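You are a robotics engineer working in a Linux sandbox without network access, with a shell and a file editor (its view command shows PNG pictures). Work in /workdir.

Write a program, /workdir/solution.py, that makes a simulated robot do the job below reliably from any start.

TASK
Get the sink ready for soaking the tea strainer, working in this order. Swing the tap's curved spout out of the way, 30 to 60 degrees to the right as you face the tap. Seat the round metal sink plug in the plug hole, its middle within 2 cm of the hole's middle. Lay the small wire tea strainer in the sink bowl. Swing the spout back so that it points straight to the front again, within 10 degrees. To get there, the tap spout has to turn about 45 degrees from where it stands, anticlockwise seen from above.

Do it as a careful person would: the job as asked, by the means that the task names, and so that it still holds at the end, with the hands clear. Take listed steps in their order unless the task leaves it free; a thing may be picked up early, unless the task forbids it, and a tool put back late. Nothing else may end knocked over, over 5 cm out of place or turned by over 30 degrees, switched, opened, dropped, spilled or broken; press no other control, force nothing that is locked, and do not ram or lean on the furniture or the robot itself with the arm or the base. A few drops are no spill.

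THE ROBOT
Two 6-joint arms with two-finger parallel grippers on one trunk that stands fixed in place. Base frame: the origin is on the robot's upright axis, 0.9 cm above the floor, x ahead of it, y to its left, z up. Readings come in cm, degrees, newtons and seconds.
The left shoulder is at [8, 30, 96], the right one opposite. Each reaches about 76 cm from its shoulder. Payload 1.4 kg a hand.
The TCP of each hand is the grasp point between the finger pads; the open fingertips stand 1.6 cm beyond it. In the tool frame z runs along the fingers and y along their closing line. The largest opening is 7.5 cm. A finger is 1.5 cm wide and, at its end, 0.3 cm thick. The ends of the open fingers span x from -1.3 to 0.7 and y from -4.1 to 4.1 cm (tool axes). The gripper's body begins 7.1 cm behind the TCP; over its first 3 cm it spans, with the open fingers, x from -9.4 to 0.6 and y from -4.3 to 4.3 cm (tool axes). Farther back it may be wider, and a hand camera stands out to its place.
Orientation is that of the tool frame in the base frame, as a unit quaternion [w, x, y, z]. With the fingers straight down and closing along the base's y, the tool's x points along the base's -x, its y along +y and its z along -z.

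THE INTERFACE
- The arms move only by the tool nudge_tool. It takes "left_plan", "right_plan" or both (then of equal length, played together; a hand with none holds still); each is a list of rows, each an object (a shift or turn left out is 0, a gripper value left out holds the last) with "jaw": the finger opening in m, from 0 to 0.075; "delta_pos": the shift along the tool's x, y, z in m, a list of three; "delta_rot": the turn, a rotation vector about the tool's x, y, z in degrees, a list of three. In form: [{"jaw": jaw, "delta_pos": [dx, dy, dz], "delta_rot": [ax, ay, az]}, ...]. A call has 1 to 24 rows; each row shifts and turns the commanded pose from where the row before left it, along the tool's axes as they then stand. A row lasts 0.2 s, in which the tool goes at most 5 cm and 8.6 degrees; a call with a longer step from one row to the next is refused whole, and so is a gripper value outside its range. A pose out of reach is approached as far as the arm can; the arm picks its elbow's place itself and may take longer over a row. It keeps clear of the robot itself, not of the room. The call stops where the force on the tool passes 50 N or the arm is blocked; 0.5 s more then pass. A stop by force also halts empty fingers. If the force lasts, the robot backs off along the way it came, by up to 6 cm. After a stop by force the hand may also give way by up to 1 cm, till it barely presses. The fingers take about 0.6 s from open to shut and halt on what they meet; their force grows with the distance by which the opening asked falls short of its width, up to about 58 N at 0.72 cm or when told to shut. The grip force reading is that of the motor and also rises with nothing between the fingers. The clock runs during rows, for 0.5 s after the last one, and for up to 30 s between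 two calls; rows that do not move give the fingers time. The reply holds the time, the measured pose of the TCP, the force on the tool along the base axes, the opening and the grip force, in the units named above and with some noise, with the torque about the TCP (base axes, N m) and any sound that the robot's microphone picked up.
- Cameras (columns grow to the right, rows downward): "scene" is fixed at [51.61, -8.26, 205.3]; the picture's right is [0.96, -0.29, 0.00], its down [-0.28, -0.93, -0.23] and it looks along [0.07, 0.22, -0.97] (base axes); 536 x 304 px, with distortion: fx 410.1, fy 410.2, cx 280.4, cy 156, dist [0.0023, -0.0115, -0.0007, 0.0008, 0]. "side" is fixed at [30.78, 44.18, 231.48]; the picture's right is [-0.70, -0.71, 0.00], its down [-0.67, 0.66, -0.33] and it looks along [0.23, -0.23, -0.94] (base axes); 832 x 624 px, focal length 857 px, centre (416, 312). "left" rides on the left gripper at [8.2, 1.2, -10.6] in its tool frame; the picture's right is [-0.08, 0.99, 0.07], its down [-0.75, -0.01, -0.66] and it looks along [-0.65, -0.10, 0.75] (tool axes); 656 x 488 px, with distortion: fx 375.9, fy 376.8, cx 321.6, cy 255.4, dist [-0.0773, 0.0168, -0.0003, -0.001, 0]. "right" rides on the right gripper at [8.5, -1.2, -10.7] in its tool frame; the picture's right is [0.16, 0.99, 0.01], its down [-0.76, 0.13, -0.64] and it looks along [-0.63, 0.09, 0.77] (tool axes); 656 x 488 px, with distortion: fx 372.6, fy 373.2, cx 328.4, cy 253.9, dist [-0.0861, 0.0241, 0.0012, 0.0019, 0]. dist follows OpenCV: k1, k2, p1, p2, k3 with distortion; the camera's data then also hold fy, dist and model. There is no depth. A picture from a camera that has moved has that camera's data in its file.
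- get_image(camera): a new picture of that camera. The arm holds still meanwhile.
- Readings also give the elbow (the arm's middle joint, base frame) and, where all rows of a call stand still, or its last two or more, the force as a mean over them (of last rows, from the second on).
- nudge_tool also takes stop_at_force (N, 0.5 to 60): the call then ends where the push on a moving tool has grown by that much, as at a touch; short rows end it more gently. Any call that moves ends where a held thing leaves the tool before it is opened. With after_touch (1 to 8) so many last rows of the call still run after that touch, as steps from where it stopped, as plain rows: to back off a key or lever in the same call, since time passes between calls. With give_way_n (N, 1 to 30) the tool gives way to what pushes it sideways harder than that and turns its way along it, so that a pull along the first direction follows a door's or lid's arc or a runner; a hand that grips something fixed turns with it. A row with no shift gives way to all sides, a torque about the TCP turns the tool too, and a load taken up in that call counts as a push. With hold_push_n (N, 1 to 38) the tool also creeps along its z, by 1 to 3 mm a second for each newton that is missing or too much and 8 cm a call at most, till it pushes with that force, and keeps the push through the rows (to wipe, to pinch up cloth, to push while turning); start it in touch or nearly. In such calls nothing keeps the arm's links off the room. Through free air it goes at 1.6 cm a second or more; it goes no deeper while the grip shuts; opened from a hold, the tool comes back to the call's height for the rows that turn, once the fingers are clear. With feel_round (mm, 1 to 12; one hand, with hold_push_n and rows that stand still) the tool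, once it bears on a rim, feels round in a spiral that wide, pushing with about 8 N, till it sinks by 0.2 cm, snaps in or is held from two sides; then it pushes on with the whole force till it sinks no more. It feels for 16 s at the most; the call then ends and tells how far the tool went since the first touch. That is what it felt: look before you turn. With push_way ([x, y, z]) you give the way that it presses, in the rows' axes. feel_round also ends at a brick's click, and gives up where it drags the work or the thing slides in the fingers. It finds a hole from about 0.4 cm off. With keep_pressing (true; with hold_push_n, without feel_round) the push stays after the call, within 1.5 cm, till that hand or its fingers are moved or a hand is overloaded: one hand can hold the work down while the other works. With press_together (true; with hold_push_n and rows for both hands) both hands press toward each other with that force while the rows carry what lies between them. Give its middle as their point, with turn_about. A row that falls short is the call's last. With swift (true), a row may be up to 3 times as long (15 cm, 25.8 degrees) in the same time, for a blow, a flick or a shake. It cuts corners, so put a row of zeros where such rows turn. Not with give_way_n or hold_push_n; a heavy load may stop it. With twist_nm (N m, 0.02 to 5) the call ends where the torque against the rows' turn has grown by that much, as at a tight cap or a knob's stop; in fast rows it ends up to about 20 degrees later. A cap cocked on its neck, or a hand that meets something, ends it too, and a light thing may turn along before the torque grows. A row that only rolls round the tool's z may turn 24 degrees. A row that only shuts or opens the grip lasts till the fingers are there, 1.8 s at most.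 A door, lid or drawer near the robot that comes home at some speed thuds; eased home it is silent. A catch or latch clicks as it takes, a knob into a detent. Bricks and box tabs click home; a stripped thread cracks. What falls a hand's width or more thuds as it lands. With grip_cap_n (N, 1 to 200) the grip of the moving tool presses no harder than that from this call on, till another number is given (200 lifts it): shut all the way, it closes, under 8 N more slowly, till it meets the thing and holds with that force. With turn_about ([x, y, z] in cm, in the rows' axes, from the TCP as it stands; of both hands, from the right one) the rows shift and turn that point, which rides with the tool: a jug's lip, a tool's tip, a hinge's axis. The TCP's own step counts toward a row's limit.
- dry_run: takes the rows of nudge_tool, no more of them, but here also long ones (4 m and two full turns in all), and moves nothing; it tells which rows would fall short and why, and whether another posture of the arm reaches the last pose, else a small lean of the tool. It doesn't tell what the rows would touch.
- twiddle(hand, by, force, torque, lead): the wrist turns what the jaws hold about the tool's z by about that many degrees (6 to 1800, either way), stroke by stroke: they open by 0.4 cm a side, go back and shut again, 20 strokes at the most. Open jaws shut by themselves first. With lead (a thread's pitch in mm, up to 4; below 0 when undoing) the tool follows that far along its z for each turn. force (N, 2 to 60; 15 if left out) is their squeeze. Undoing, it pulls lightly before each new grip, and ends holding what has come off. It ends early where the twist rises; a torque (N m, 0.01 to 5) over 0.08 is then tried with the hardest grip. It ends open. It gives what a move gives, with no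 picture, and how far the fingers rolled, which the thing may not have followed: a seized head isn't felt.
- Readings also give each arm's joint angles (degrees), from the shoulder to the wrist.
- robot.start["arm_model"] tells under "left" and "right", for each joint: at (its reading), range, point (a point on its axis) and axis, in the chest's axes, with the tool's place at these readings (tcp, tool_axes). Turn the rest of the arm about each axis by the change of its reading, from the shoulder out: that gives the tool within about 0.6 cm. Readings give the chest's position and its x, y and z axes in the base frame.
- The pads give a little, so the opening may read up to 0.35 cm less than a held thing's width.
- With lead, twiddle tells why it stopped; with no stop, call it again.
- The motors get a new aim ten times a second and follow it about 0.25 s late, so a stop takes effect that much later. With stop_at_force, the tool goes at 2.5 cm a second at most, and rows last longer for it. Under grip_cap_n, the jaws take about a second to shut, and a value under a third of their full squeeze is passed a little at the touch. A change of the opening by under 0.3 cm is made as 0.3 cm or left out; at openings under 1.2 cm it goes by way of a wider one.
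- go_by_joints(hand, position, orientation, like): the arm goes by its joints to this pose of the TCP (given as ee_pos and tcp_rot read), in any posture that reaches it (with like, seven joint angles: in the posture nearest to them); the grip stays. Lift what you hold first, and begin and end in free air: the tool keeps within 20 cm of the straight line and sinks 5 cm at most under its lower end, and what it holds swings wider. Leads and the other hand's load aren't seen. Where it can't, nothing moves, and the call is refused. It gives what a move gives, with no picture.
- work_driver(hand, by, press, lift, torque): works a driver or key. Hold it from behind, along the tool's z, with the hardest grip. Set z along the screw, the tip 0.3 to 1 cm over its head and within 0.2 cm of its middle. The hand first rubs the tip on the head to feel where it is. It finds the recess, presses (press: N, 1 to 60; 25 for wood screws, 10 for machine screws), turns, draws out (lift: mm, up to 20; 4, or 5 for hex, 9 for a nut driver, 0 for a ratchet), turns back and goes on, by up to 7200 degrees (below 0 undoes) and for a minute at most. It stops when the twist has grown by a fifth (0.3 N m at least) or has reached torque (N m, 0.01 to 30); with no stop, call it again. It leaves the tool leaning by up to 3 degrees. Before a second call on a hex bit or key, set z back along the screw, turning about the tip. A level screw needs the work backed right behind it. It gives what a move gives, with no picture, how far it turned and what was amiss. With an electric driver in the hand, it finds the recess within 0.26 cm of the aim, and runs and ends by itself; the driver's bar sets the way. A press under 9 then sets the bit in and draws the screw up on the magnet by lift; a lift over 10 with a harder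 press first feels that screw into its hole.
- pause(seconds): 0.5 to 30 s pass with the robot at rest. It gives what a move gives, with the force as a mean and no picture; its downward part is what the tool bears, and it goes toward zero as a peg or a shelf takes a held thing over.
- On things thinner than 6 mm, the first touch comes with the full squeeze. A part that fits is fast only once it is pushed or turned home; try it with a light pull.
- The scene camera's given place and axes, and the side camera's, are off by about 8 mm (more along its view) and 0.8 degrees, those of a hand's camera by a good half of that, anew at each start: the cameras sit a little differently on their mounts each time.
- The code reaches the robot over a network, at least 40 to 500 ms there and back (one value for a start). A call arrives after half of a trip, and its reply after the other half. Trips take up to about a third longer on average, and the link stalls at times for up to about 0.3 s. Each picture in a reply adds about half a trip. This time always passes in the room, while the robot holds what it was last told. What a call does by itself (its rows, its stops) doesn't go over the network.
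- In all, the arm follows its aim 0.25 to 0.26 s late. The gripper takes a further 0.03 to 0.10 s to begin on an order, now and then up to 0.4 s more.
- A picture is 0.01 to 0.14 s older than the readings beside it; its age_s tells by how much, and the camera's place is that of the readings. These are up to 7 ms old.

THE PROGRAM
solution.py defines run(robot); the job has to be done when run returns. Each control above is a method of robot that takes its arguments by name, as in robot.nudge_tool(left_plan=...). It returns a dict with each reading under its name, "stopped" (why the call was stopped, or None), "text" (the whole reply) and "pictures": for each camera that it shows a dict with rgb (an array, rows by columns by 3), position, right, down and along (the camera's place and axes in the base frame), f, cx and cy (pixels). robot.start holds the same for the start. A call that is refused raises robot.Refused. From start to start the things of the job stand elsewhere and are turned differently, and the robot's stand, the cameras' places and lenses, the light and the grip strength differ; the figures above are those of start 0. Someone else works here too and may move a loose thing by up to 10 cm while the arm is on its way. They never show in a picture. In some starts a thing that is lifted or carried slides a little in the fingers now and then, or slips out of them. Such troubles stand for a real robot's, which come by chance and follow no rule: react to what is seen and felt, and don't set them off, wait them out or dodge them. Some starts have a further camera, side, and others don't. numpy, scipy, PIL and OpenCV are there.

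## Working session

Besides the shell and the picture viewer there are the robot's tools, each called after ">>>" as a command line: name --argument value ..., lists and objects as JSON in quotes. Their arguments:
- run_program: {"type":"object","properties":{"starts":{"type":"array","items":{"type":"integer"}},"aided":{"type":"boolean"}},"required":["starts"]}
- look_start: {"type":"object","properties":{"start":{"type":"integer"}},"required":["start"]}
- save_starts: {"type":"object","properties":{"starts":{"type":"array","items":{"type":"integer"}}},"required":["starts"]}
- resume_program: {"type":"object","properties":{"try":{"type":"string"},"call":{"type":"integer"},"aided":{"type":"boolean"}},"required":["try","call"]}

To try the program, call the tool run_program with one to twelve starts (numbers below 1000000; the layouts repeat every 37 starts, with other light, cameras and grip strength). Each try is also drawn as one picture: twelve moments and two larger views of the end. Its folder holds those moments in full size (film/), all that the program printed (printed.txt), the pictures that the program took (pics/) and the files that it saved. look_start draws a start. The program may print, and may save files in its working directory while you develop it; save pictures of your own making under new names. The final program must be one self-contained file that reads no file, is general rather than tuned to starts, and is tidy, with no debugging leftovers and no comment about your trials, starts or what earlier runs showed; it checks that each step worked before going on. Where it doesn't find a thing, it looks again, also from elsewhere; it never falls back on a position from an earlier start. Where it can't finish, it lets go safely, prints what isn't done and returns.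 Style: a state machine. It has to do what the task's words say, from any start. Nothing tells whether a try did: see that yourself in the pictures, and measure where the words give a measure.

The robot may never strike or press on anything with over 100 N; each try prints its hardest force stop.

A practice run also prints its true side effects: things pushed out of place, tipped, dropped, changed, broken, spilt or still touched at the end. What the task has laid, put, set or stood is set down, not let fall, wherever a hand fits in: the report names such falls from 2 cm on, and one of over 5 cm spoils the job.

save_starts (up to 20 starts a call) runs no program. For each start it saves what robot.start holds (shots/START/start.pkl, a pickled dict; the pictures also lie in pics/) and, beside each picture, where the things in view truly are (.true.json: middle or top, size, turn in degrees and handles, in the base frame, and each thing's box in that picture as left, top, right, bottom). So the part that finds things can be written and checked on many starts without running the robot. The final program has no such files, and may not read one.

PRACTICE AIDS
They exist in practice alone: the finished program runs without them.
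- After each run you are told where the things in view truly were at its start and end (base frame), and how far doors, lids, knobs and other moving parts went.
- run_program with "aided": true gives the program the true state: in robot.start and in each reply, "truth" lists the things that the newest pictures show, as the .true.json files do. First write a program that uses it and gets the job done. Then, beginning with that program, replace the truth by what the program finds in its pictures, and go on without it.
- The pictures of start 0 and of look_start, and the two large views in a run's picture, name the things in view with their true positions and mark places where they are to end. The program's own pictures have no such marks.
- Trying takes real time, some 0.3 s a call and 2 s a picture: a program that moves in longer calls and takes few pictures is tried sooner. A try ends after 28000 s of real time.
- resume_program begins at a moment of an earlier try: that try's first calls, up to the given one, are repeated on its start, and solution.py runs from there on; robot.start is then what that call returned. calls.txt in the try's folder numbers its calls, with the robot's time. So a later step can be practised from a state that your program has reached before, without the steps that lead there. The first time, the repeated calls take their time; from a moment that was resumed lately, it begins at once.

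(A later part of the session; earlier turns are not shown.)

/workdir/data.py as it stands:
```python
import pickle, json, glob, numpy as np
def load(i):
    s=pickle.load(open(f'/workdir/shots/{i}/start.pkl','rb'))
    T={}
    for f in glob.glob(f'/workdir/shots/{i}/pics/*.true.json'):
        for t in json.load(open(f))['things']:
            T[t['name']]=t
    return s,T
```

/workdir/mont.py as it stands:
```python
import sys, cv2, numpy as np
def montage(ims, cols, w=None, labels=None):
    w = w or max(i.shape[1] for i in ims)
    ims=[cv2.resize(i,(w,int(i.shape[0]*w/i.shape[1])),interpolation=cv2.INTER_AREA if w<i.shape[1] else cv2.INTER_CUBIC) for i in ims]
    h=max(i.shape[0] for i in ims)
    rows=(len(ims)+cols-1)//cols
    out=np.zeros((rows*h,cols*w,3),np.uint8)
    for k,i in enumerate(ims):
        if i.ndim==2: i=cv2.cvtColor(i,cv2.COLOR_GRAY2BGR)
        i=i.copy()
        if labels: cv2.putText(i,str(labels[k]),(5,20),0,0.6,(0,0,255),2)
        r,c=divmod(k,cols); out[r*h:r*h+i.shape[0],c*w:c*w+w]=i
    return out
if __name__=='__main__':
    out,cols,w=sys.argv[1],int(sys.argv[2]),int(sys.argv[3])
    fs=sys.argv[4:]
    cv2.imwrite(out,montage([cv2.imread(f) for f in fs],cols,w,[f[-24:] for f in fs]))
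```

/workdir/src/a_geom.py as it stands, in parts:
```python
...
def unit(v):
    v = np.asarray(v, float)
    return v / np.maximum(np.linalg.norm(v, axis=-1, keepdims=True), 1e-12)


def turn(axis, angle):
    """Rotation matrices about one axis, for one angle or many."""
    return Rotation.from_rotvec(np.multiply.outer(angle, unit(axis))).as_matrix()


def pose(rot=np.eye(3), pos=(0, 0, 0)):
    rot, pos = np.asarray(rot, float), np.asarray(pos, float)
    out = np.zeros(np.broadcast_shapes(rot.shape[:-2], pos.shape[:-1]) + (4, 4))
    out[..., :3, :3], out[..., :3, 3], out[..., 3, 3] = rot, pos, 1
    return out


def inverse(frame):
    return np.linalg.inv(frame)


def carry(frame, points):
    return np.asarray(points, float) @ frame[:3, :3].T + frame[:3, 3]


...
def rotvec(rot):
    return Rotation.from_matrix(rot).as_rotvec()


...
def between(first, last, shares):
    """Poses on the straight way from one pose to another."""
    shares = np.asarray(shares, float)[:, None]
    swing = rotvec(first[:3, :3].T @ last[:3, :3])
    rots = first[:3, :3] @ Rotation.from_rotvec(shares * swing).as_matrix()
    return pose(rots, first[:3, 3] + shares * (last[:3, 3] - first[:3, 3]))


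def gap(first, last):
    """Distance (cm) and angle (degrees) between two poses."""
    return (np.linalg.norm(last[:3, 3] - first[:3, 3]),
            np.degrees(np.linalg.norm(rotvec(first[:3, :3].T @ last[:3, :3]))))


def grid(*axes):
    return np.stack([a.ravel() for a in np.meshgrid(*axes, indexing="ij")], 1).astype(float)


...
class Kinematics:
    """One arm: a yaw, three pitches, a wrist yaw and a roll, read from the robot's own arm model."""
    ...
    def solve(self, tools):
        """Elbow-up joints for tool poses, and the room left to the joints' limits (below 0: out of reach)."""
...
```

```bash
cd /workdir; cat > src/x_common.py <<'E'

import pickle
np.set_printoptions(precision=2,suppress=True,linewidth=200)
DOWN=np.diag([-1.,1,-1])
def orient(az,tilt,roll=0,side=0):
    r=np.radians
    return turn(Z,r(az))@turn(Y,-r(tilt))@DOWN@turn(X,r(side))@turn(Z,r(roll))
class Exp:
    def __init__(s,robot):
        s.r=robot; s.last=robot.start; s.log=[]
        s.T={}
        s.tr(robot.start)
        s.cmd={h:s.meas(h) for h in('left','right')}
        o=np.array(s.T['sink bowl inside']['top']); d=np.array(s.T['tap spout']['pivot'])-o
        s.S=pose(turn(Z,np.arctan2(d[1],d[0])),o)
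        s.K={h:Kinematics(robot.start['arm_model'][h],np.array(robot.start['chest position'])) for h in s.cmd}
    def tr(s,rep):
        t=rep.get('truth')
        if t is None: return
        if isinstance(t,dict):
            t=t.get('things') or [x for v in t.values() for x in (v['things'] if isinstance(v,dict) else v)]
        for x in t: s.T[x['name']]=x
    def meas(s,h):
        return pose(Rotation.from_quat(s.last[h+'_tcp_rot'],scalar_first=True).as_matrix(),s.last[h+'_ee_pos'])
    def go(s,h,goal,jaw=None,step=3,tail=1,**kw):
        d,a=gap(s.cmd[h],goal); n=max(1,int(np.ceil(max(d/step,a/7))))
        P=between(s.cmd[h],goal,np.linspace(0,1,n+1)); rows=[]
        for a,b in zip(P[:-1],P[1:]):
            D=inverse(a)@b
            rows.append({'delta_pos':(D[:3,3]/100).tolist(),'delta_rot':np.degrees(rotvec(D[:3,:3])).tolist()})
        rows+=[{'delta_pos':[0,0,0]} for _ in range(tail)]
        if jaw is not None: rows[0]['jaw']=jaw/100
        for k in range(0,len(rows),24):
            s.last=s.r.nudge_tool(**{h+'_plan':rows[k:k+24]},**kw); s.tr(s.last)
        s.cmd[h]=goal; m=s.meas(h)
        print('go',h,goal[:3,3],'err',m[:3,3]-goal[:3,3],np.degrees(rotvec(goal[:3,:3].T@m[:3,:3])),'q',s.last[h+'_joint angles'],'dq',np.array(s.last[h+'_joint angles'])[Kinematics.USED]-np.degrees(s.K[h].solve(goal)[0][0]),'F',s.last[h+'_ft_force'],'w',s.last[h+'_width'],s.last[h+'_finger_force'],s.last['stopped'],'t',s.last['time'],list(s.last.get('pictures',{})))
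    def pic(s,c,tag=''):
        rep=s.r.get_image(camera=c); s.tr(rep)
        s.log.append(dict(cam=c,tag=tag,pic=rep['pictures'][c],rd={k:v for k,v in {**s.last,**rep}.items() if k not in('pictures','truth')},T=dict(s.T),S=s.S))
        return rep
    def save(s):
        pickle.dump(s.log,open('log.pkl','wb'))
E
cat > src/x1.py <<'E'

def run(robot):
    print(type(robot.start['truth']), str(robot.start['truth'])[:300])
    e=Exp(robot)
    def at(h,p,tilt,roll=0,side=0):
        p=np.array(p,float); d=p-e.K[h].foot
        return pose(orient(np.degrees(np.arctan2(d[1],d[0])),tilt,roll,side),p)
    S=lambda *p:carry(e.S,p)
    for k in range(3): e.go('left',e.cmd['left'])
    print(e.last['text'])
    e.go('left',at('left',S(-18,5,30),5)); r=e.pic('left','over'); print(r['text'], list(r))
    for k in range(3): e.go('left',e.cmd['left'])
    e.go('left',at('left',S(-18,5,30),5),jaw=0,tail=4); e.pic('left','over shut')
    e.go('left',at('left',S(-18,5,40),25),jaw=7.5); e.pic('left','over')
    e.go('left',at('left',S(-15,5,40),50)); e.pic('left','spout')
    e.go('left',at('left',S(-6,2,40),65)); e.pic('left','spout'); e.pic('side')
    e.go('left',at('left',S(-12,8,25),15)); e.pic('left','over')
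    p=np.array(e.T['plug']['handles'][0])
    e.go('left',at('left',p+[-7,0,13],25)); e.pic('left','plug')
    e.go('left',at('left',p+[-3,0,6],35)); e.pic('left','plug')
    e.go('left',at('left',p+[-1,0,3.5],37),jaw=4); e.pic('left','plug'); e.pic('side'); e.pic('scene')
    e.go('left',at('left',p+[-7,0,13],25))
    e.go('left',at('left',S(-18,5,30),5))
    p=np.array(e.T['tea strainer']['centre'])
    e.go('right',at('right',p+[-20,0,18],10)); e.pic('right','str')
    e.go('right',at('right',p+[-12,0,12],20)); e.pic('right','str')
    e.go('right',at('right',p+[-6,0,8],32)); e.pic('right','str')
    e.go('right',at('right',p+[-4,3,8],32,70)); e.pic('right','str')
    e.save()
E
cat src/a_geom.py src/x_common.py src/x1.py > solution.py
```

```text
(no output)
```

>>> run_program --starts '[13]' --aided true

```text
start 13: the program ran to its end; ended at 34 s after 37 calls; force stops 2, the hardest at 59 N; side effects: none; picture: runs/003_start13/film.png
truly, at the start (base frame, cm): tap spout middle [78.2, 17.9, 118.0], turned to 0.0 degrees (shut 0.0, open 60.0); plug middle [66.9, 28.4, 75.1], turned -140.0 degrees; kitchen sink plug hole top [65.5, 17.5, 73.8], turned -88.0 degrees; tea strainer middle [64.9, -20.5, 93.1], turned -49.0 degrees; sink bowl inside top [62.5, 17.4, 73.8], turned -88.0 degrees; sponge middle [41.7, -30.0, 92.4]; dish brush middle [55.9, -47.8, 92.7], turned 18.0 degrees; dish cloth middle [54.6, -70.8, 90.8], its own corners [[37.6, -56.5, 90.8], [40.3, -86.7, 90.9], [70.6, -84.5, 90.8], [67.9, -54.4, 90.8]], 100% lying open; top sink unit drawer middle [57.8, -60.7, 78.4], slid to 0.0 (shut 0.0, open 47.5)
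truly, at the end (base frame, cm): tap spout middle [78.2, 17.9, 118.0], turned to 0.0 degrees (shut 0.0, open 60.0); plug middle [66.9, 28.4, 75.1], turned -140.0 degrees; kitchen sink plug hole top [65.5, 17.5, 73.8], turned -88.0 degrees; tea strainer middle [64.9, -20.5, 93.1], turned -49.0 degrees; sink bowl inside top [62.5, 17.4, 73.8], turned -88.0 degrees; sponge middle [41.7, -30.0, 92.4]; dish brush middle [55.9, -47.8, 92.7], turned 18.0 degrees; top sink unit drawer middle [57.8, -60.7, 78.4], slid to 0.0 (shut 0.0, open 47.5); dish cloth middle [54.6, -70.8, 90.8], its own corners [[37.6, -56.5, 90.8], [40.3, -86.7, 90.9], [70.6, -84.5, 90.8], [67.9, -54.4, 90.8]], 100% lying open; second sink unit drawer middle [57.8, -60.7, 63.9], slid to 0.0 (shut 0.0, open 47.5); funnel middle [83.3, -62.9, 97.0], turned -68.0 degrees
truly, parts that move: tap spout turns from 0 (shut) to 60 (open) degrees: 0 at the start, 0 to 0 on the way, 0 at the end; top sink unit drawer slides from 0 (shut) to 475 (open) mm: 0 at the start, 0 to 0 on the way, 0 at the end; tap lever turns from 0 (shut) to 40 (open) degrees: 0 at the start, 0 to 0 on the way, 0 at the end; second sink unit drawer slides from 0 (shut) to 475 (open) mm: 0 at the start, 0 to 0 on the way, 0 at the end
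 26.6    1.39   0.4    0.99] F [-1.0, 2.1, 1.5] w 7.48 0.2 None t 14.8 []
go left [50.27 25.04 98.8 ] err [-11.94   5.24  -6.51] [-1.1  11.32 -6.78] q [-0.5, 18.4, 0.0, 95.6, 62.2, 90.0, 0.1] dq [ -6.91 -19.2   43.77 -13.34   0.     0.09] F [-1.2, -1.9, 5.4] w 7.47 0.0 None t 17.7 []
go left [59.9 28.4 89. ] err [-23.15   1.85   3.41] [ 0.81 25.06 -5.96] q [-1.9, 18.5, 0.0, 95.8, 65.8, 87.9, 2.0] dq [ -3.61 -32.47  43.05  14.54  -2.1    1.99] F [-1.8, -1.3, 6.4] w 7.47 0.0 stopped in row 5 (left hand): the force on the tool passed its limit at 59 N (the readings are from after the stop); the commanded pose is now the measured one t 19.5 []
go left [63.9 28.4 82. ] err [-28.97   1.73  10.31] [-2.17 29.81 -5.49] q [-0.5, 9.7, 0.0, 106.4, 58.7, 90.6, 3.7] dq [ -2.09 -44.87  40.9   33.8    0.6    3.69] F [-1.5, -0.9, 3.5] w 7.48 0.1 stopped in row 4 (left hand): the force on the tool passed its limit at 59 N (the readings are from after the stop); the commanded pose is now the measured one t 21.1 []
go left [65.9 28.4 79.5] err [-30.77   1.8   12.66] [-2.18 28.49 -5.05] q [-0.7, 7.3, 0.0, 109.3, 55.0, 90.4, 3.2] dq [ -2.24 -53.03  48.04  33.61   0.4    3.19] F [-4.1, -0.9, 25.5] w 4.05 4.4 None t 22.6 []
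go left [59.9 28.4 89. ] err [-23.82   1.79  10.7 ] [-0.89 26.35 -5.71] q [-1.0, 17.4, 0.0, 80.8, 83.1, 89.7, 3.0] dq [ -2.71 -33.57  28.05  31.84  -0.3    2.99] F [-4.6, -0.4, -3.4] w 3.98 0.1 None t 24.8 []
go left [ 44.36  21.86 103.8 ] err [-8.9   7.85 -2.55] [ -0.18   7.35 -15.09] q [-0.1, 17.5, 0.0, 77.4, 87.5, 89.7, 3.0] dq [-12.09 -23.94  44.37 -13.    -0.29   2.99] F [-4.3, 0.0, -2.9] w 3.98 0.2 None t 25.7 []
go right [ 44.9 -20.5 111.1] err [-19.6  -23.73  -7.37] [ 1.69  9.21 12.96] q [-30.9, 1.3, 0.0, 90.1, 87.7, 90.0, -31.6] dq [-44.63 -42.69  76.32 -24.51  -0.   -31.6 ] F [-2.0, 1.8, -2.4] w 7.5 0.0 None t 26.7 []
go right [ 52.9 -20.5 105.1] err [-20.92 -25.69  -8.03] [ 4.83  8.98 11.79] q [-30.2, 6.0, 0.0, 99.4, 64.0, 85.9, -28.8] dq [-41.66 -45.5   85.62 -30.7   -4.1  -28.8 ] F [2.6, -1.4, 2.1] w 7.5 0.0 None t 28.6 []
go right [ 58.9 -20.5 101.1] err [-22.15 -26.9   -8.3 ] [ 6.93  9.61 10.32] q [-30.7, 8.4, 0.0, 107.6, 43.5, 80.7, -27.1] dq [-40.89 -39.68  75.71 -24.52  -9.3  -27.1 ] F [-2.8, 0.9, 7.0] w 7.48 0.0 None t 30.2 []
go right [ 60.9 -17.5 101.1] err [-20.74 -31.55  -7.06] [ 12.94 -12.79   7.99] q [-35.2, 10.0, 0.0, 105.7, 37.2, 84.5, 35.7] dq [-43.19 -36.39  67.01 -25.8   -2.94 -30.2 ] F [-2.6, -6.6, 11.5] w 7.5 0.0 None t 33.3 []
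```

```bash
cd /workdir; ls runs runs/*13 runs/*13/pics; cut -c1-330 runs/*13/printed.txt | head -75; head -c 1500 runs/*13/calls.txt
```

```text
runs:
003_start13

runs/003_start13:
calls.txt
film
film.png
log.pkl
pics
printed.txt
solution.py

runs/003_start13/pics:
000_left.json
000_left.png
000_right.json
000_right.png
000_scene.json
000_scene.png
000_side.json
000_side.png
005_left.json
005_left.png
011_left.json
011_left.png
014_left.json
014_left.png
016_left.json
016_left.png
018_left.json
018_left.png
019_side.json
019_side.png
022_left.json
022_left.png
024_left.json
024_left.png
026_left.json
026_left.png
028_left.json
028_left.png
029_side.json
029_side.png
031_scene.json
031_scene.png
035_right.json
035_right.png
038_right.json
038_right.png
040_right.json
040_right.png
042_right.json
042_right.png
<class 'list'> [{'name': 'tap spout', 'centre': [78.2, 17.9, 118.0], 'handles': [[67.0, 17.6, 114.3]], 'moves': 'turns', 'axis': [0.0, 0.0, 1.0], 'pivot': [86.0, 18.1, 100.0], 'now': 0.0, 'shut_open': [0.0, 60.0]}, {'name': 'plug', 'centre': [66.9, 28.4, 75.1], 'size': [6.8, 6.8, 2.7], 'yaw': -140.0, 'tilt': 0, 'f
go left [ 30.58  30.03 103.29] err [0.   0.01 0.  ] [0. 0. 0.] q [-0.3, 4.9, 0.0, 87.4, 87.6, 89.6, -0.3] dq [-0.06  0.15 -0.12  0.01 -0.05 -0.06] F [-0.1, 0.1, 0.3] w 7.5 0.0 None t 1.0 []
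go left [ 30.58  30.03 103.29] err [0.   0.01 0.  ] [0. 0. 0.] q [-0.3, 4.9, 0.0, 87.4, 87.6, 89.6, -0.3] dq [-0.06  0.15 -0.12  0.01 -0.05 -0.06] F [1.0, -0.9, -0.8] w 7.5 0.1 None t 2.1 []
go left [ 30.58  30.03 103.29] err [0.   0.01 0.  ] [0. 0. 0.] q [-0.3, 4.9, 0.0, 87.4, 87.6, 89.6, -0.3] dq [-0.06  0.15 -0.12  0.01 -0.05 -0.06] F [-0.2, 1.1, 0.1] w 7.5 0.2 None t 3.2 []
time: 3.2
left_ee_pos: [30.58, 30.04, 103.29]
left_tcp_rot: [0.001, 0.0, 1.0, -0.003]
left_ft_force: [-0.2, 1.1, 0.1]
left_mean force: [0.13, -0.15, -0.15]
left_torque: [0.02, 0.0, 0.0]
left_width: 7.5
left_finger_force: 0.2
left_joint angles: [-0.3, 4.9, 0.0, 87.4, 87.6, 89.6, -0.3]
left_elbow: [10.18, 30.01, 122.29]
right_ee_pos: [23.66, -46.32, 103.45]
right_tcp_rot: [-0.001, 0.003, 1.0, -0.005]
right_ft_force: [0.0, 0.6, 0.4]
right_mean force: [0.39, 0.17, -0.1]
right_torque: [0.0, 0.01, 0.03]
right_width: 7.5
right_finger_force: 0.0
right_joint angles: [-36.2, 1.3, 0.0, 90.8, 87.5, 90.6, -35.9]
right_elbow: [8.09, -31.51, 122.4]
left joints allow a turn about the tool's z of: [120.0, -120.0]
chest position: [0.02, 0.0, 95.99]
chest axes: [[1.0, 0.0, 0.0], [0.0, 1.0, 0.0], [0.0, 0.0, 1.0]]
go left [ 44.36  21.86 103.8 ] err [-8.76  5.1  -0.46] [ 0.03  2.77 -7.06] q [5.5, 14.7, 0.0, 75.3, 87.7, 89.5, 0.6] dq [ -6.49 -26.74  42.27 -12.8   -0.49   0.59] F [-3.8, 1.1, -3.1] w 7.5 0.0 None t 4.4 []
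taken ['stopped', 'text', 'taken', 'truth', 'pictures']
go left [ 44.36  21.86 103.8 ] err [-8.76  5.1  -0.46] [ 0.03  2.77 -7.06] q [5.5, 14.7, 0.0, 75.3, 87.7, 89.5, 0.6] dq [ -6.49 -26.74  42.27 -12.8   -0.49   0.59] F [-3.4, 0.3, -2.5] w 7.5 0.1 None t 5.7 []
go left [ 44.36  21.86 103.8 ] err [-8.76  5.1  -0.46] [ 0.03  2.77 -7.06] q [5.5, 14.7, 0.0, 75.3, 87.7, 89.5, 0.6] dq [ -6.49 -26.74  42.27 -12.8   -0.49   0.59] F [-3.8, 0.6, -2.9] w 7.5 0.0 None t 6.7 []
go left [ 44.36  21.86 103.8 ] err [-8.76  5.1  -0.46] [ 0.03  2.77 -7.06] q [5.5, 14.7, 0.0, 75.3, 87.7, 89.5, 0.6] dq [ -6.49 -26.74  42.27 -12.8   -0.49   0.59] F [-3.7, 1.2, -2.4] w 7.5 0.1 None t 7.8 []
go left [ 44.36  21.86 103.8 ] err [-8.69  5.1  -0.38] [-0.    2.43 -7.06] q [5.5, 14.7, 0.0, 75.1, 87.7, 89.5, 0.6] dq [ -6.49 -26.74  42.07 -12.8   -0.49   0.59] F [-1.3, -0.2, -0.5] w 0.0 42.9 None t 9.8 []
go left [ 44.36  21.86 113.8 ] err [-8.22  5.1  -7.46] [-1.69 15.87 -6.95] q [5.5, 11.4, 0.0, 71.7, 87.8, 89.7, 0.6] dq [ -6.5  -25.41  57.95 -16.61  -0.3    0.59] F [0.3, 0.8, -2.1] w 7.48 0.1 None t 11.1 []
go left [ 47.36  21.95 113.8 ] err [-8.45  5.23 -7.86] [-4.64 15.26 -5.42] q [5.1, -7.6, 0.0, 97.5, 55.4, 90.5, 1.0] dq [ -5.93 -10.84  20.99   5.18   0.5    0.99] F [2.8, -1.5, 2.3] w 7.48 0.1 None t 13.0 []
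go left [ 56.44  19.22 113.8 ] err [-8.65  6.76 -9.81] [-6.03 14.57 -4.37] q [5.6, -2.1, 0.0, 105.2, 26.5, 90.4, 1.0] dq [ -6.48 -13.36  26.6    1.39   0.4    0.99] F [-1.0, 2.1, 1.5] w 7.48 0.2 None t 14.8 []
go left [50.27 25.04 98.8 ] err [-11.94   5.24  -6.51] [-1.1  11.32 -6.78] q [-0.5, 18.4, 0.0, 95.6, 62.2, 90.0, 0.1] dq [ -6.91 -19.2   43.77 -13.34   0.     0.09] F [-1.2, -1.9, 5.4] w 7.47 0.0 None t 17.7 []
go left [59.9 28.4 89. ] err [-23.15   1.85   3.41] [ 0.81 25.06 -5.96] q [-1.9, 18.5, 0.0, 95.8, 65.8, 87.9, 2.0] dq [ -3.61 -32.47  43.05  14.54  -2.1    1.99] F [-1.8, -1.3, 6.4] w 7.47 0.0 stopped in row 5 (left hand): the force on the tool passed its limit at 59 N (the readings are from after the stop); the commanded pose i
go left [63.9 28.4 82. ] err [-28.97   1.73  10.31] [-2.17 29.81 -5.49] q [-0.5, 9.7, 0.0, 106.4, 58.7, 90.6, 3.7] dq [ -2.09 -44.87  40.9   33.8    0.6    3.69] F [-1.5, -0.9, 3.5] w 7.48 0.1 stopped in row 4 (left hand): the force on the tool passed its limit at 59 N (the readings are from after the stop); the commanded pose i
go left [65.9 28.4 79.5] err [-30.77   1.8   12.66] [-2.18 28.49 -5.05] q [-0.7, 7.3, 0.0, 109.3, 55.0, 90.4, 3.2] dq [ -2.24 -53.03  48.04  33.61   0.4    3.19] F [-4.1, -0.9, 25.5] w 4.05 4.4 None t 22.6 []
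go left [59.9 28.4 89. ] err [-23.82   1.79  10.7 ] [-0.89 26.35 -5.71] q [-1.0, 17.4, 0.0, 80.8, 83.1, 89.7, 3.0] dq [ -2.71 -33.57  28.05  31.84  -0.3    2.99] F [-4.6, -0.4, -3.4] w 3.98 0.1 None t 24.8 []
go left [ 44.36  21.86 103.8 ] err [-8.9   7.85 -2.55] [ -0.18   7.35 -15.09] q [-0.1, 17.5, 0.0, 77.4, 87.5, 89.7, 3.0] dq [-12.09 -23.94  44.37 -13.    -0.29   2.99] F [-4.3, 0.0, -2.9] w 3.98 0.2 None t 25.7 []
go right [ 44.9 -20.5 111.1] err [-19.6  -23.73  -7.37] [ 1.69  9.21 12.96] q [-30.9, 1.3, 0.0, 90.1, 87.7, 90.0, -31.6] dq [-44.63 -42.69  76.32 -24.51  -0.   -31.6 ] F [-2.0, 1.8, -2.4] w 7.5 0.0 None t 26.7 []
go right [ 52.9 -20.5 105.1] err [-20.92 -25.69  -8.03] [ 4.83  8.98 11.79] q [-30.2, 6.0, 0.0, 99.4, 64.0, 85.9, -28.8] dq [-41.66 -45.5   85.62 -30.7   -4.1  -28.8 ] F [2.6, -1.4, 2.1] w 7.5 0.0 None t 28.6 []
go right [ 58.9 -20.5 101.1] err [-22.15 -26.9   -8.3 ] [ 6.93  9.61 10.32] q [-30.7, 8.4, 0.0, 107.6, 43.5, 80.7, -27.1] dq [-40.89 -39.68  75.71 -24.52  -9.3  -27.1 ] F [-2.8, 0.9, 7.0] w 7.48 0.0 None t 30.2 []
go right [ 60.9 -17.5 101.1] err [-20.74 -31.55  -7.06] [ 12.94 -12.79   7.99] q [-35.2, 10.0, 0.0, 105.7, 37.2, 84.5, 35.7] dq [-43.19 -36.39  67.01 -25.8   -2.94 -30.2 ] F [-2.6, -6.6, 11.5] w 7.5 0.0 None t 33.3 []
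1 1.0 s nudge_tool
2 2.1 s nudge_tool
3 3.2 s nudge_tool
4 4.4 s nudge_tool
5 4.5 s get_image
6 5.7 s nudge_tool
7 6.7 s nudge_tool
8 7.8 s nudge_tool
9 9.8 s nudge_tool
10 10.0 s get_image
11 11.1 s nudge_tool
12 11.2 s get_image
13 13.0 s nudge_tool
14 13.1 s get_image
15 14.8 s nudge_tool
16 15.0 s get_image
17 15.2 s get_image
18 17.7 s nudge_tool
19 17.8 s get_image
20 19.5 s nudge_tool
21 19.6 s get_image
22 21.1 s nudge_tool
23 21.3 s get_image
24 22.6 s nudge_tool
25 22.7 s get_image
26 22.9 s get_image
27 23.1 s get_image
28 24.8 s nudge_tool
29 25.7 s nudge_tool
30 26.7 s nudge_tool
31 26.9 s get_image
32 28.6 s nudge_tool
33 28.7 s get_image
34 30.2 s nudge_tool
35 30.4 s get_image
36 33.3 s nudge_tool
37 33.5 s get_image
```

```bash
cd /workdir; cat > src/b_view.py <<'E'


# ---------------------------------------------------------------- pictures

class View:
    """A picture with its lens; frame takes the camera's axes (right, down, along) to the world's."""

    def __init__(self, picture):
        self.rgb = np.ascontiguousarray(picture["rgb"], np.uint8)
        self.height, self.width = self.rgb.shape[:2]
        axes = np.array([picture["right"], picture["down"], picture["along"]], float).T
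        self.frame = pose(Rotation.from_matrix(axes).as_matrix(), picture["position"])
        self.focal = np.array([picture["f"], picture.get("fy", picture["f"])], float)
        self.centre = np.array([picture["cx"], picture["cy"]], float)
        self.dist = np.array(picture.get("dist", np.zeros(5)), float)

    def project(self, points, frame=None):
        """Pixels of world points; those far out of view land off the picture."""
        frame = self.frame if frame is None else frame
        local = (np.asarray(points, float) - frame[:3, 3]) @ frame[:3, :3]
        depth = np.maximum(local[..., 2], 1e-3)
        x, y = local[..., 0] / depth, local[..., 1] / depth
        k1, k2, p1, p2, k3 = self.dist
        r2 = np.minimum(x * x + y * y, 3.0)
        gain = 1 + r2 * (k1 + r2 * (k2 + r2 * k3))
        near = r2 < 3.0
        u = x * gain + near * (2 * p1 * x * y + p2 * (r2 + 2 * x * x))
        v = y * gain + near * (p1 * (r2 + 2 * y * y) + 2 * p2 * x * y)
        return np.clip(np.stack([u, v], -1) * self.focal + self.centre, -2e4, 2e4)

    def rays(self, pixels, frame=None):
        frame = self.frame if frame is None else frame
        pixels = np.asarray(pixels, float)
        flat = ((pixels - self.centre) / self.focal).reshape(-1, 1, 2)
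        flat = cv2.undistortPoints(flat, np.eye(3), self.dist).reshape(pixels.shape)
        return unit(np.concatenate([flat, np.ones_like(flat[..., :1])], -1)) @ frame[:3, :3].T

    def on_level(self, pixels, height, frame=None):
        """Where the pixels' rays meet a level plane."""
        eye = (self.frame if frame is None else frame)[:3, 3]
        rays = self.rays(pixels, frame)
        return eye + rays * ((height - eye[2]) / np.minimum(rays[..., 2:], -1e-3))

    def inside(self, pixels, border=2):
        return ((pixels[..., 0] >= border) & (pixels[..., 0] <= self.width - 1 - border)
                & (pixels[..., 1] >= border) & (pixels[..., 1] <= self.height - 1 - border))


def sample(image, pixels):
    """Bilinear values of an image at any array of pixels; zero outside."""
    flat = np.asarray(pixels, np.float32).reshape(-1, 2)
    padded = np.zeros((-(-max(len(flat), 1) // 1024) * 1024, 2), np.float32)
    padded[:len(flat)] = flat
    values = cv2.remap(image, padded.reshape(-1, 1024, 2), None, cv2.INTER_LINEAR)
    return values.reshape((-1,) + image.shape[2:])[:len(flat)].reshape(np.shape(pixels)[:-1] + image.shape[2:])
E
cat >> data.py <<'E'
def sinkframe(T):
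    o=np.array(T['sink bowl inside']['top']); d=np.array(T['tap spout']['pivot'])-o; a=np.arctan2(d[1],d[0])
    S=np.eye(4); S[:2,:2]=[[np.cos(a),-np.sin(a)],[np.sin(a),np.cos(a)]]; S[:3,3]=o
    return S
E
python3 - <<'E'
exec(open('src/a_geom.py').read()+open('src/b_view.py').read())
from data import *
from mont import montage
k=12
xs=np.arange(36,-36,-1/k); ys=np.arange(36,-36,-1/k)
outs=[]
for z in (17.2,0):
  acc=[];ref=None
  for i in (10,0,1,2,3,6,8,9,11,12,13,14,15,18,21,25,26,28,29):
    s,T=load(i); S=sinkframe(T); v=View(s['pictures']['side'])
    P=grid(xs,ys,[z]).reshape(len(xs),len(ys),3)
    im=sample(v.rgb,v.project(carry(S,P)))
    g=cv2.cvtColor(im,cv2.COLOR_RGB2GRAY).astype(np.float32)
    if z>0: g=cv2.GaussianBlur(np.minimum(abs(g-cv2.GaussianBlur(g,(0,0),2)),6),(0,0),5)
    else: g=g[330:460,370:500].copy()
    if ref is None: ref=g
    W=np.eye(2,3,dtype=np.float32)
    if z==0:
        r=cv2.matchTemplate(g,ref[30:-30,30:-30],cv2.TM_CCOEFF_NORMED); l=cv2.minMaxLoc(r)[3]; W[:,2]=np.array(l)-30
    else:
        try: _,W=cv2.findTransformECC(ref,g,W,cv2.MOTION_EUCLIDEAN)
        except Exception: continue
    acc.append(cv2.warpAffine(im,W,im.shape[:2],flags=cv2.WARP_INVERSE_MAP|1)); 
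    acc[-1]=(acc[-1],W@np.array([432,432,1])-432)
  m=np.median([a[0] for a in acc],0).astype(np.uint8); sh=np.mean([a[1] for a in acc],0); print(sh)
  m=cv2.warpAffine(m,np.float32([[1,0,sh[0]],[0,1,sh[1]]]),m.shape[:2])
  m=cv2.convertScaleAbs(m[:,:,::-1],alpha=1.5)
  for c in range(-35,36,5):
    p=int((36-c)*k)
    for d in range(-35,36,5): cv2.circle(m,(p,int((36-d)*k)),1,(0,0,255),-1)
    cv2.putText(m,str(c),(p-8,10),0,.4,(0,255,255)); cv2.putText(m,str(c),(0,p+4),0,.4,(0,255,255))
  outs.append(m)
cv2.imwrite('tmp/m.png',np.hstack(outs))
E
```

```text
[-1.70126308 -9.08856195]
[ -2.84210526 -10.10526316]
```

View /workdir/tmp/m.png

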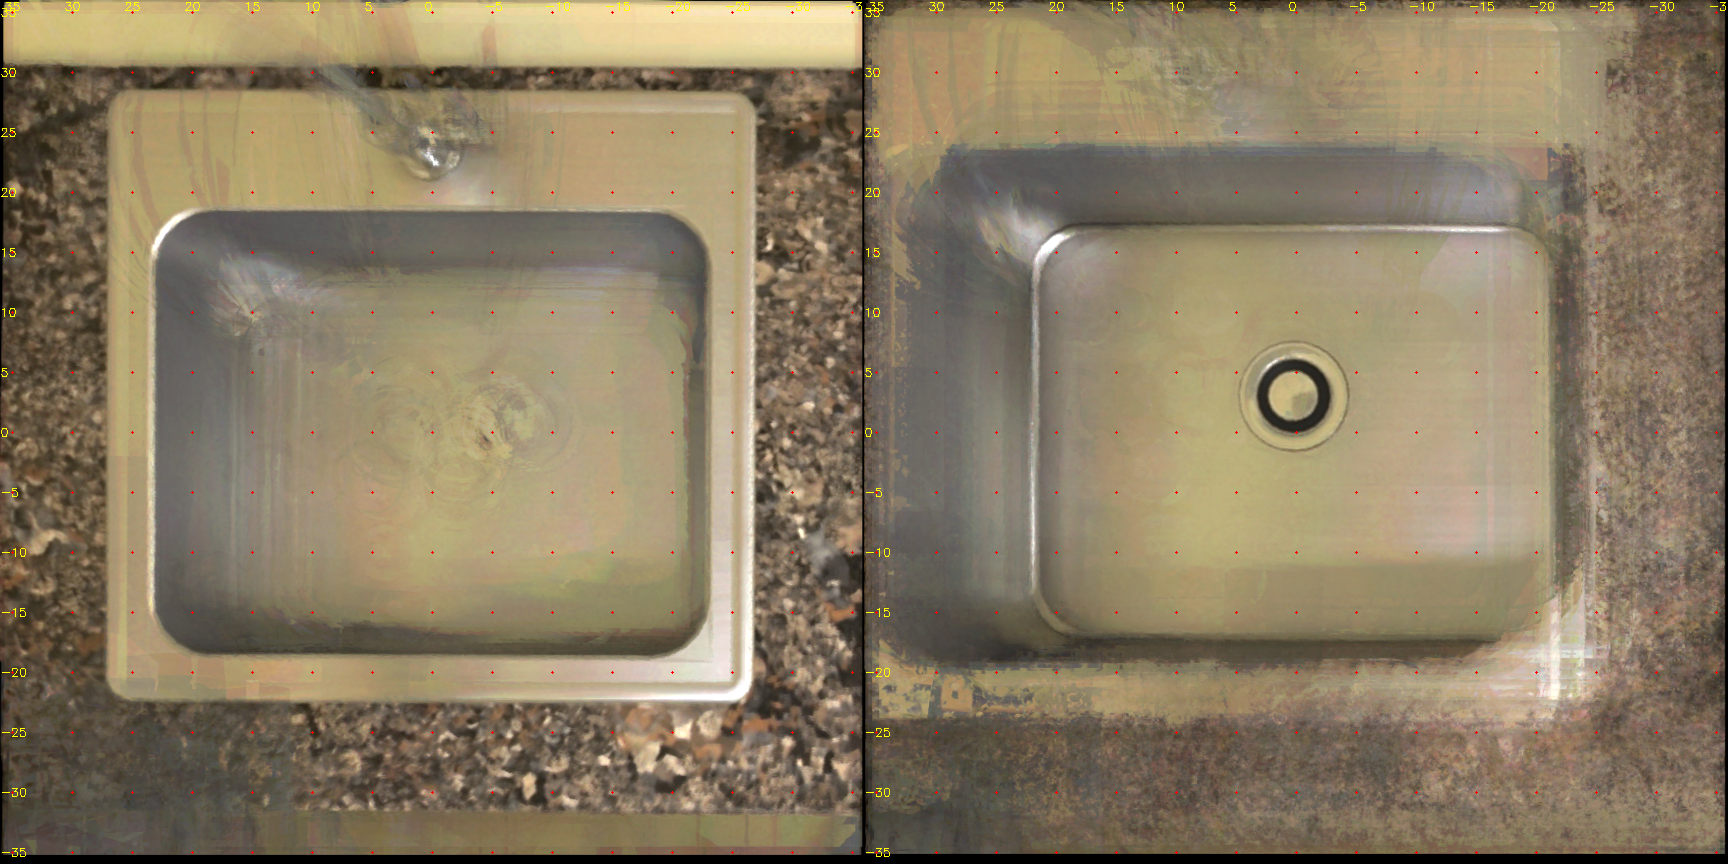

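```bash
cd /workdir; cat > src/c_room.py <<'E'


# ---------------------------------------------------------------- the sink unit's shape
# Sink frame: origin in the middle of the bowl's floor, x toward the tap, y to the left, z up.

COUNTER, RIM = 17.0, 17.3
FRONT, BACK, LEFT_WALL = -31.5, 30.5, 52.0
HOLE = np.array([3.0, 0.0, 0.0])
TAP = np.array([23.5, 0.0, 0.0])
SPOUT_REACH, SPOUT_BEND, SPOUT_MOUTH, SPOUT_RADIUS = 19.0, 42.8, 37.4, 1.15


def box_distance(points, centre, half, corner=0.0):
    """Signed distance to a box with rounded corners, in as many dimensions as centre has."""
    over = np.abs(points[..., :len(centre)] - centre) - half + corner
    return np.linalg.norm(np.maximum(over, 0), axis=-1) + np.minimum(over.max(-1), 0) - corner


def spout_line(angle):
    """The middle line of the spout from its foot to its mouth, swung anticlockwise by angle."""
    bend = np.linspace(0, np.pi, 25)
    rise, drop = np.linspace(27, SPOUT_BEND - 1, 12), np.linspace(SPOUT_BEND - 0.7, SPOUT_MOUTH, 8)
    out = np.r_[0 * rise, SPOUT_REACH / 2 * (1 - np.cos(bend)), 0 * drop + SPOUT_REACH]
    up = np.r_[rise, SPOUT_BEND + SPOUT_REACH / 2 * np.sin(bend), drop]
    return TAP + np.outer(out, turn(Z, angle) @ -X) + np.outer(up, Z)


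def spout_distance(points, angle):
    local = (points - TAP) @ turn(Z, angle)
    out, side, up = -local[..., 0], local[..., 1], local[..., 2]
    arc = np.hypot(out - SPOUT_REACH / 2, up - SPOUT_BEND) - SPOUT_REACH / 2
    mouth = np.hypot(out - SPOUT_REACH, np.maximum(SPOUT_MOUTH - up, 0))
    return np.hypot(np.where(up > SPOUT_BEND, arc, mouth), side) - SPOUT_RADIUS - 0.2


def room_distance(points):
    """Distance to the counter, the bowl, the walls, the shelf and the tap's body with its lever."""
    x, y, z = points[..., 0], points[..., 1], points[..., 2]
    beside = np.maximum(-box_distance(points, (0, 0), (17.8, 22.3), 5), FRONT - x)
    above = z - np.where(np.abs(y) < 27.5, RIM, COUNTER)
    top = np.hypot(np.maximum(beside, 0), np.maximum(above, 0)) + np.minimum(np.maximum(beside, above), 0)
    floor = np.maximum(z, FRONT - 4 - x)
    column = np.hypot(np.hypot(x - TAP[0], y), np.maximum(z - SPOUT_BEND, 0)) - 2.5
    lever = box_distance(points, (TAP[0], -4, 25), (2.5, 4, 9))
    shelf = box_distance(points, (20, -80, 70), (12, 60, 16))
    return np.min([top, floor, column, lever, shelf, BACK - x, LEFT_WALL - y], 0)


def arm_spheres(kin):
    """Spheres that cover the arm in the model's posture: rows of link, x, y, z, radius."""
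    _, shoulder, elbow, wrist = kin.points[:4]
    across, rows = kin.axes[1], []
    centre = carry(kin.tool, kin.centre_in_tool)
    tube = turn(across, np.arctan2(6, 24.5)) @ unit(wrist - elbow)
    motor = unit(kin.points[4] - centre)
    rows += [(1, *(shoulder + share * (elbow - shoulder)), 4.0) for share in (0.5, 0.67, 0.84, 1)]
    for side in (-1.2, 1.2):
        rows += [(2, *(wrist - back * tube + side * across), 3.0) for back in (0, 4, 8, 12, 16, 20)]
    rows += [(3, *(centre + out * motor), 3.5) for out in (4, 7)]
    rows += [(3, *((centre + wrist) / 2), 3.8), (4, *centre, 3.2)]
    hand = [(-4.4, 0, -13, 3.0), (-4.4, 0, -10, 3.0)]
    hand += [(x, y, z, 1.2) for x, y, z in grid((-8.4, -4.4, -0.4), (-3.4, 3.4), (-8, -4.8))]
    rows += [(5, *carry(kin.tool, row[:3]), row[3]) for row in hand]
    return np.array(rows)


def camera_spheres(camera):
    """The hand camera and its stalk in the tool frame: rows of x, y, z, radius."""
    cube = camera[:3, 3] - 1.3 * camera[:3, 2]
    root = np.array([-2.0, 0.0, cube[2]])
    return np.array([(*cube, 1.8)] + [(*(root + share * (cube - root)), 0.8) for share in (0.3, 0.5, 0.7)])


def finger_spheres(opening):
    shape = ((-0.3, 0.15, 1.3, 0.4), (-0.5, 0.3, -1.0, 0.8), (-2.4, 0.3, -1.2, 0.6), (-4.2, 0.4, -3.0, 0.7))
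    return np.array([(x, side * (opening / 2 + y), z, r) for x, y, z, r in shape for side in (-1, 1)])
E
python3 - <<'E'
exec(''.join(open(f'src/{f}.py').read() for f in ('a_geom','b_view','c_room')))
from data import *
from mont import montage
ims=[]
for i,c in ((10,'scene'),(13,'side'),(27,'scene'),(8,'side'),(32,'scene'),(1,'side')):
    s,T=load(i); S=sinkframe(T); v=View(s['pictures'][c]); k=2
    im=cv2.resize(v.rgb[:,:,::-1],None,fx=k,fy=k,interpolation=cv2.INTER_CUBIC)
    def ball(p,r,col):
        u=v.project(p); d=(p-v.frame[:3,3])@v.frame[:3,2]
        cv2.circle(im,tuple(((u+.5)*k).astype(int)),int(r*v.focal[0]/d*k),col,1,16)
    for p in carry(S,spout_line(0))[::2]: ball(p,1.15,(0,0,255))
    for p in carry(S,grid(np.arange(-31.5,31,5),[52],[17])): ball(p,.3,(0,255,255))
    for p in carry(S,grid([8,20,30],[-20,-40,-60],[54,60])): ball(p,.3,(255,0,255))
    K=Kinematics(s['arm_model']['left'],np.array(s['chest position']))
    for r in arm_spheres(K): ball(r[1:4],r[4],(0,255,0))
    cam=inverse(K.tool)@View(s['pictures']['left']).frame
    for r in np.r_[camera_spheres(cam),finger_spheres(7.5)]: ball(carry(K.tool,r[:3]),r[3],(255,255,0))
    ims.append(im)
cv2.imwrite('tmp/m.png',np.vstack([montage(ims[::2],3,660),montage(ims[1::2],3,660)]))
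E
```

```text
(no output)
```

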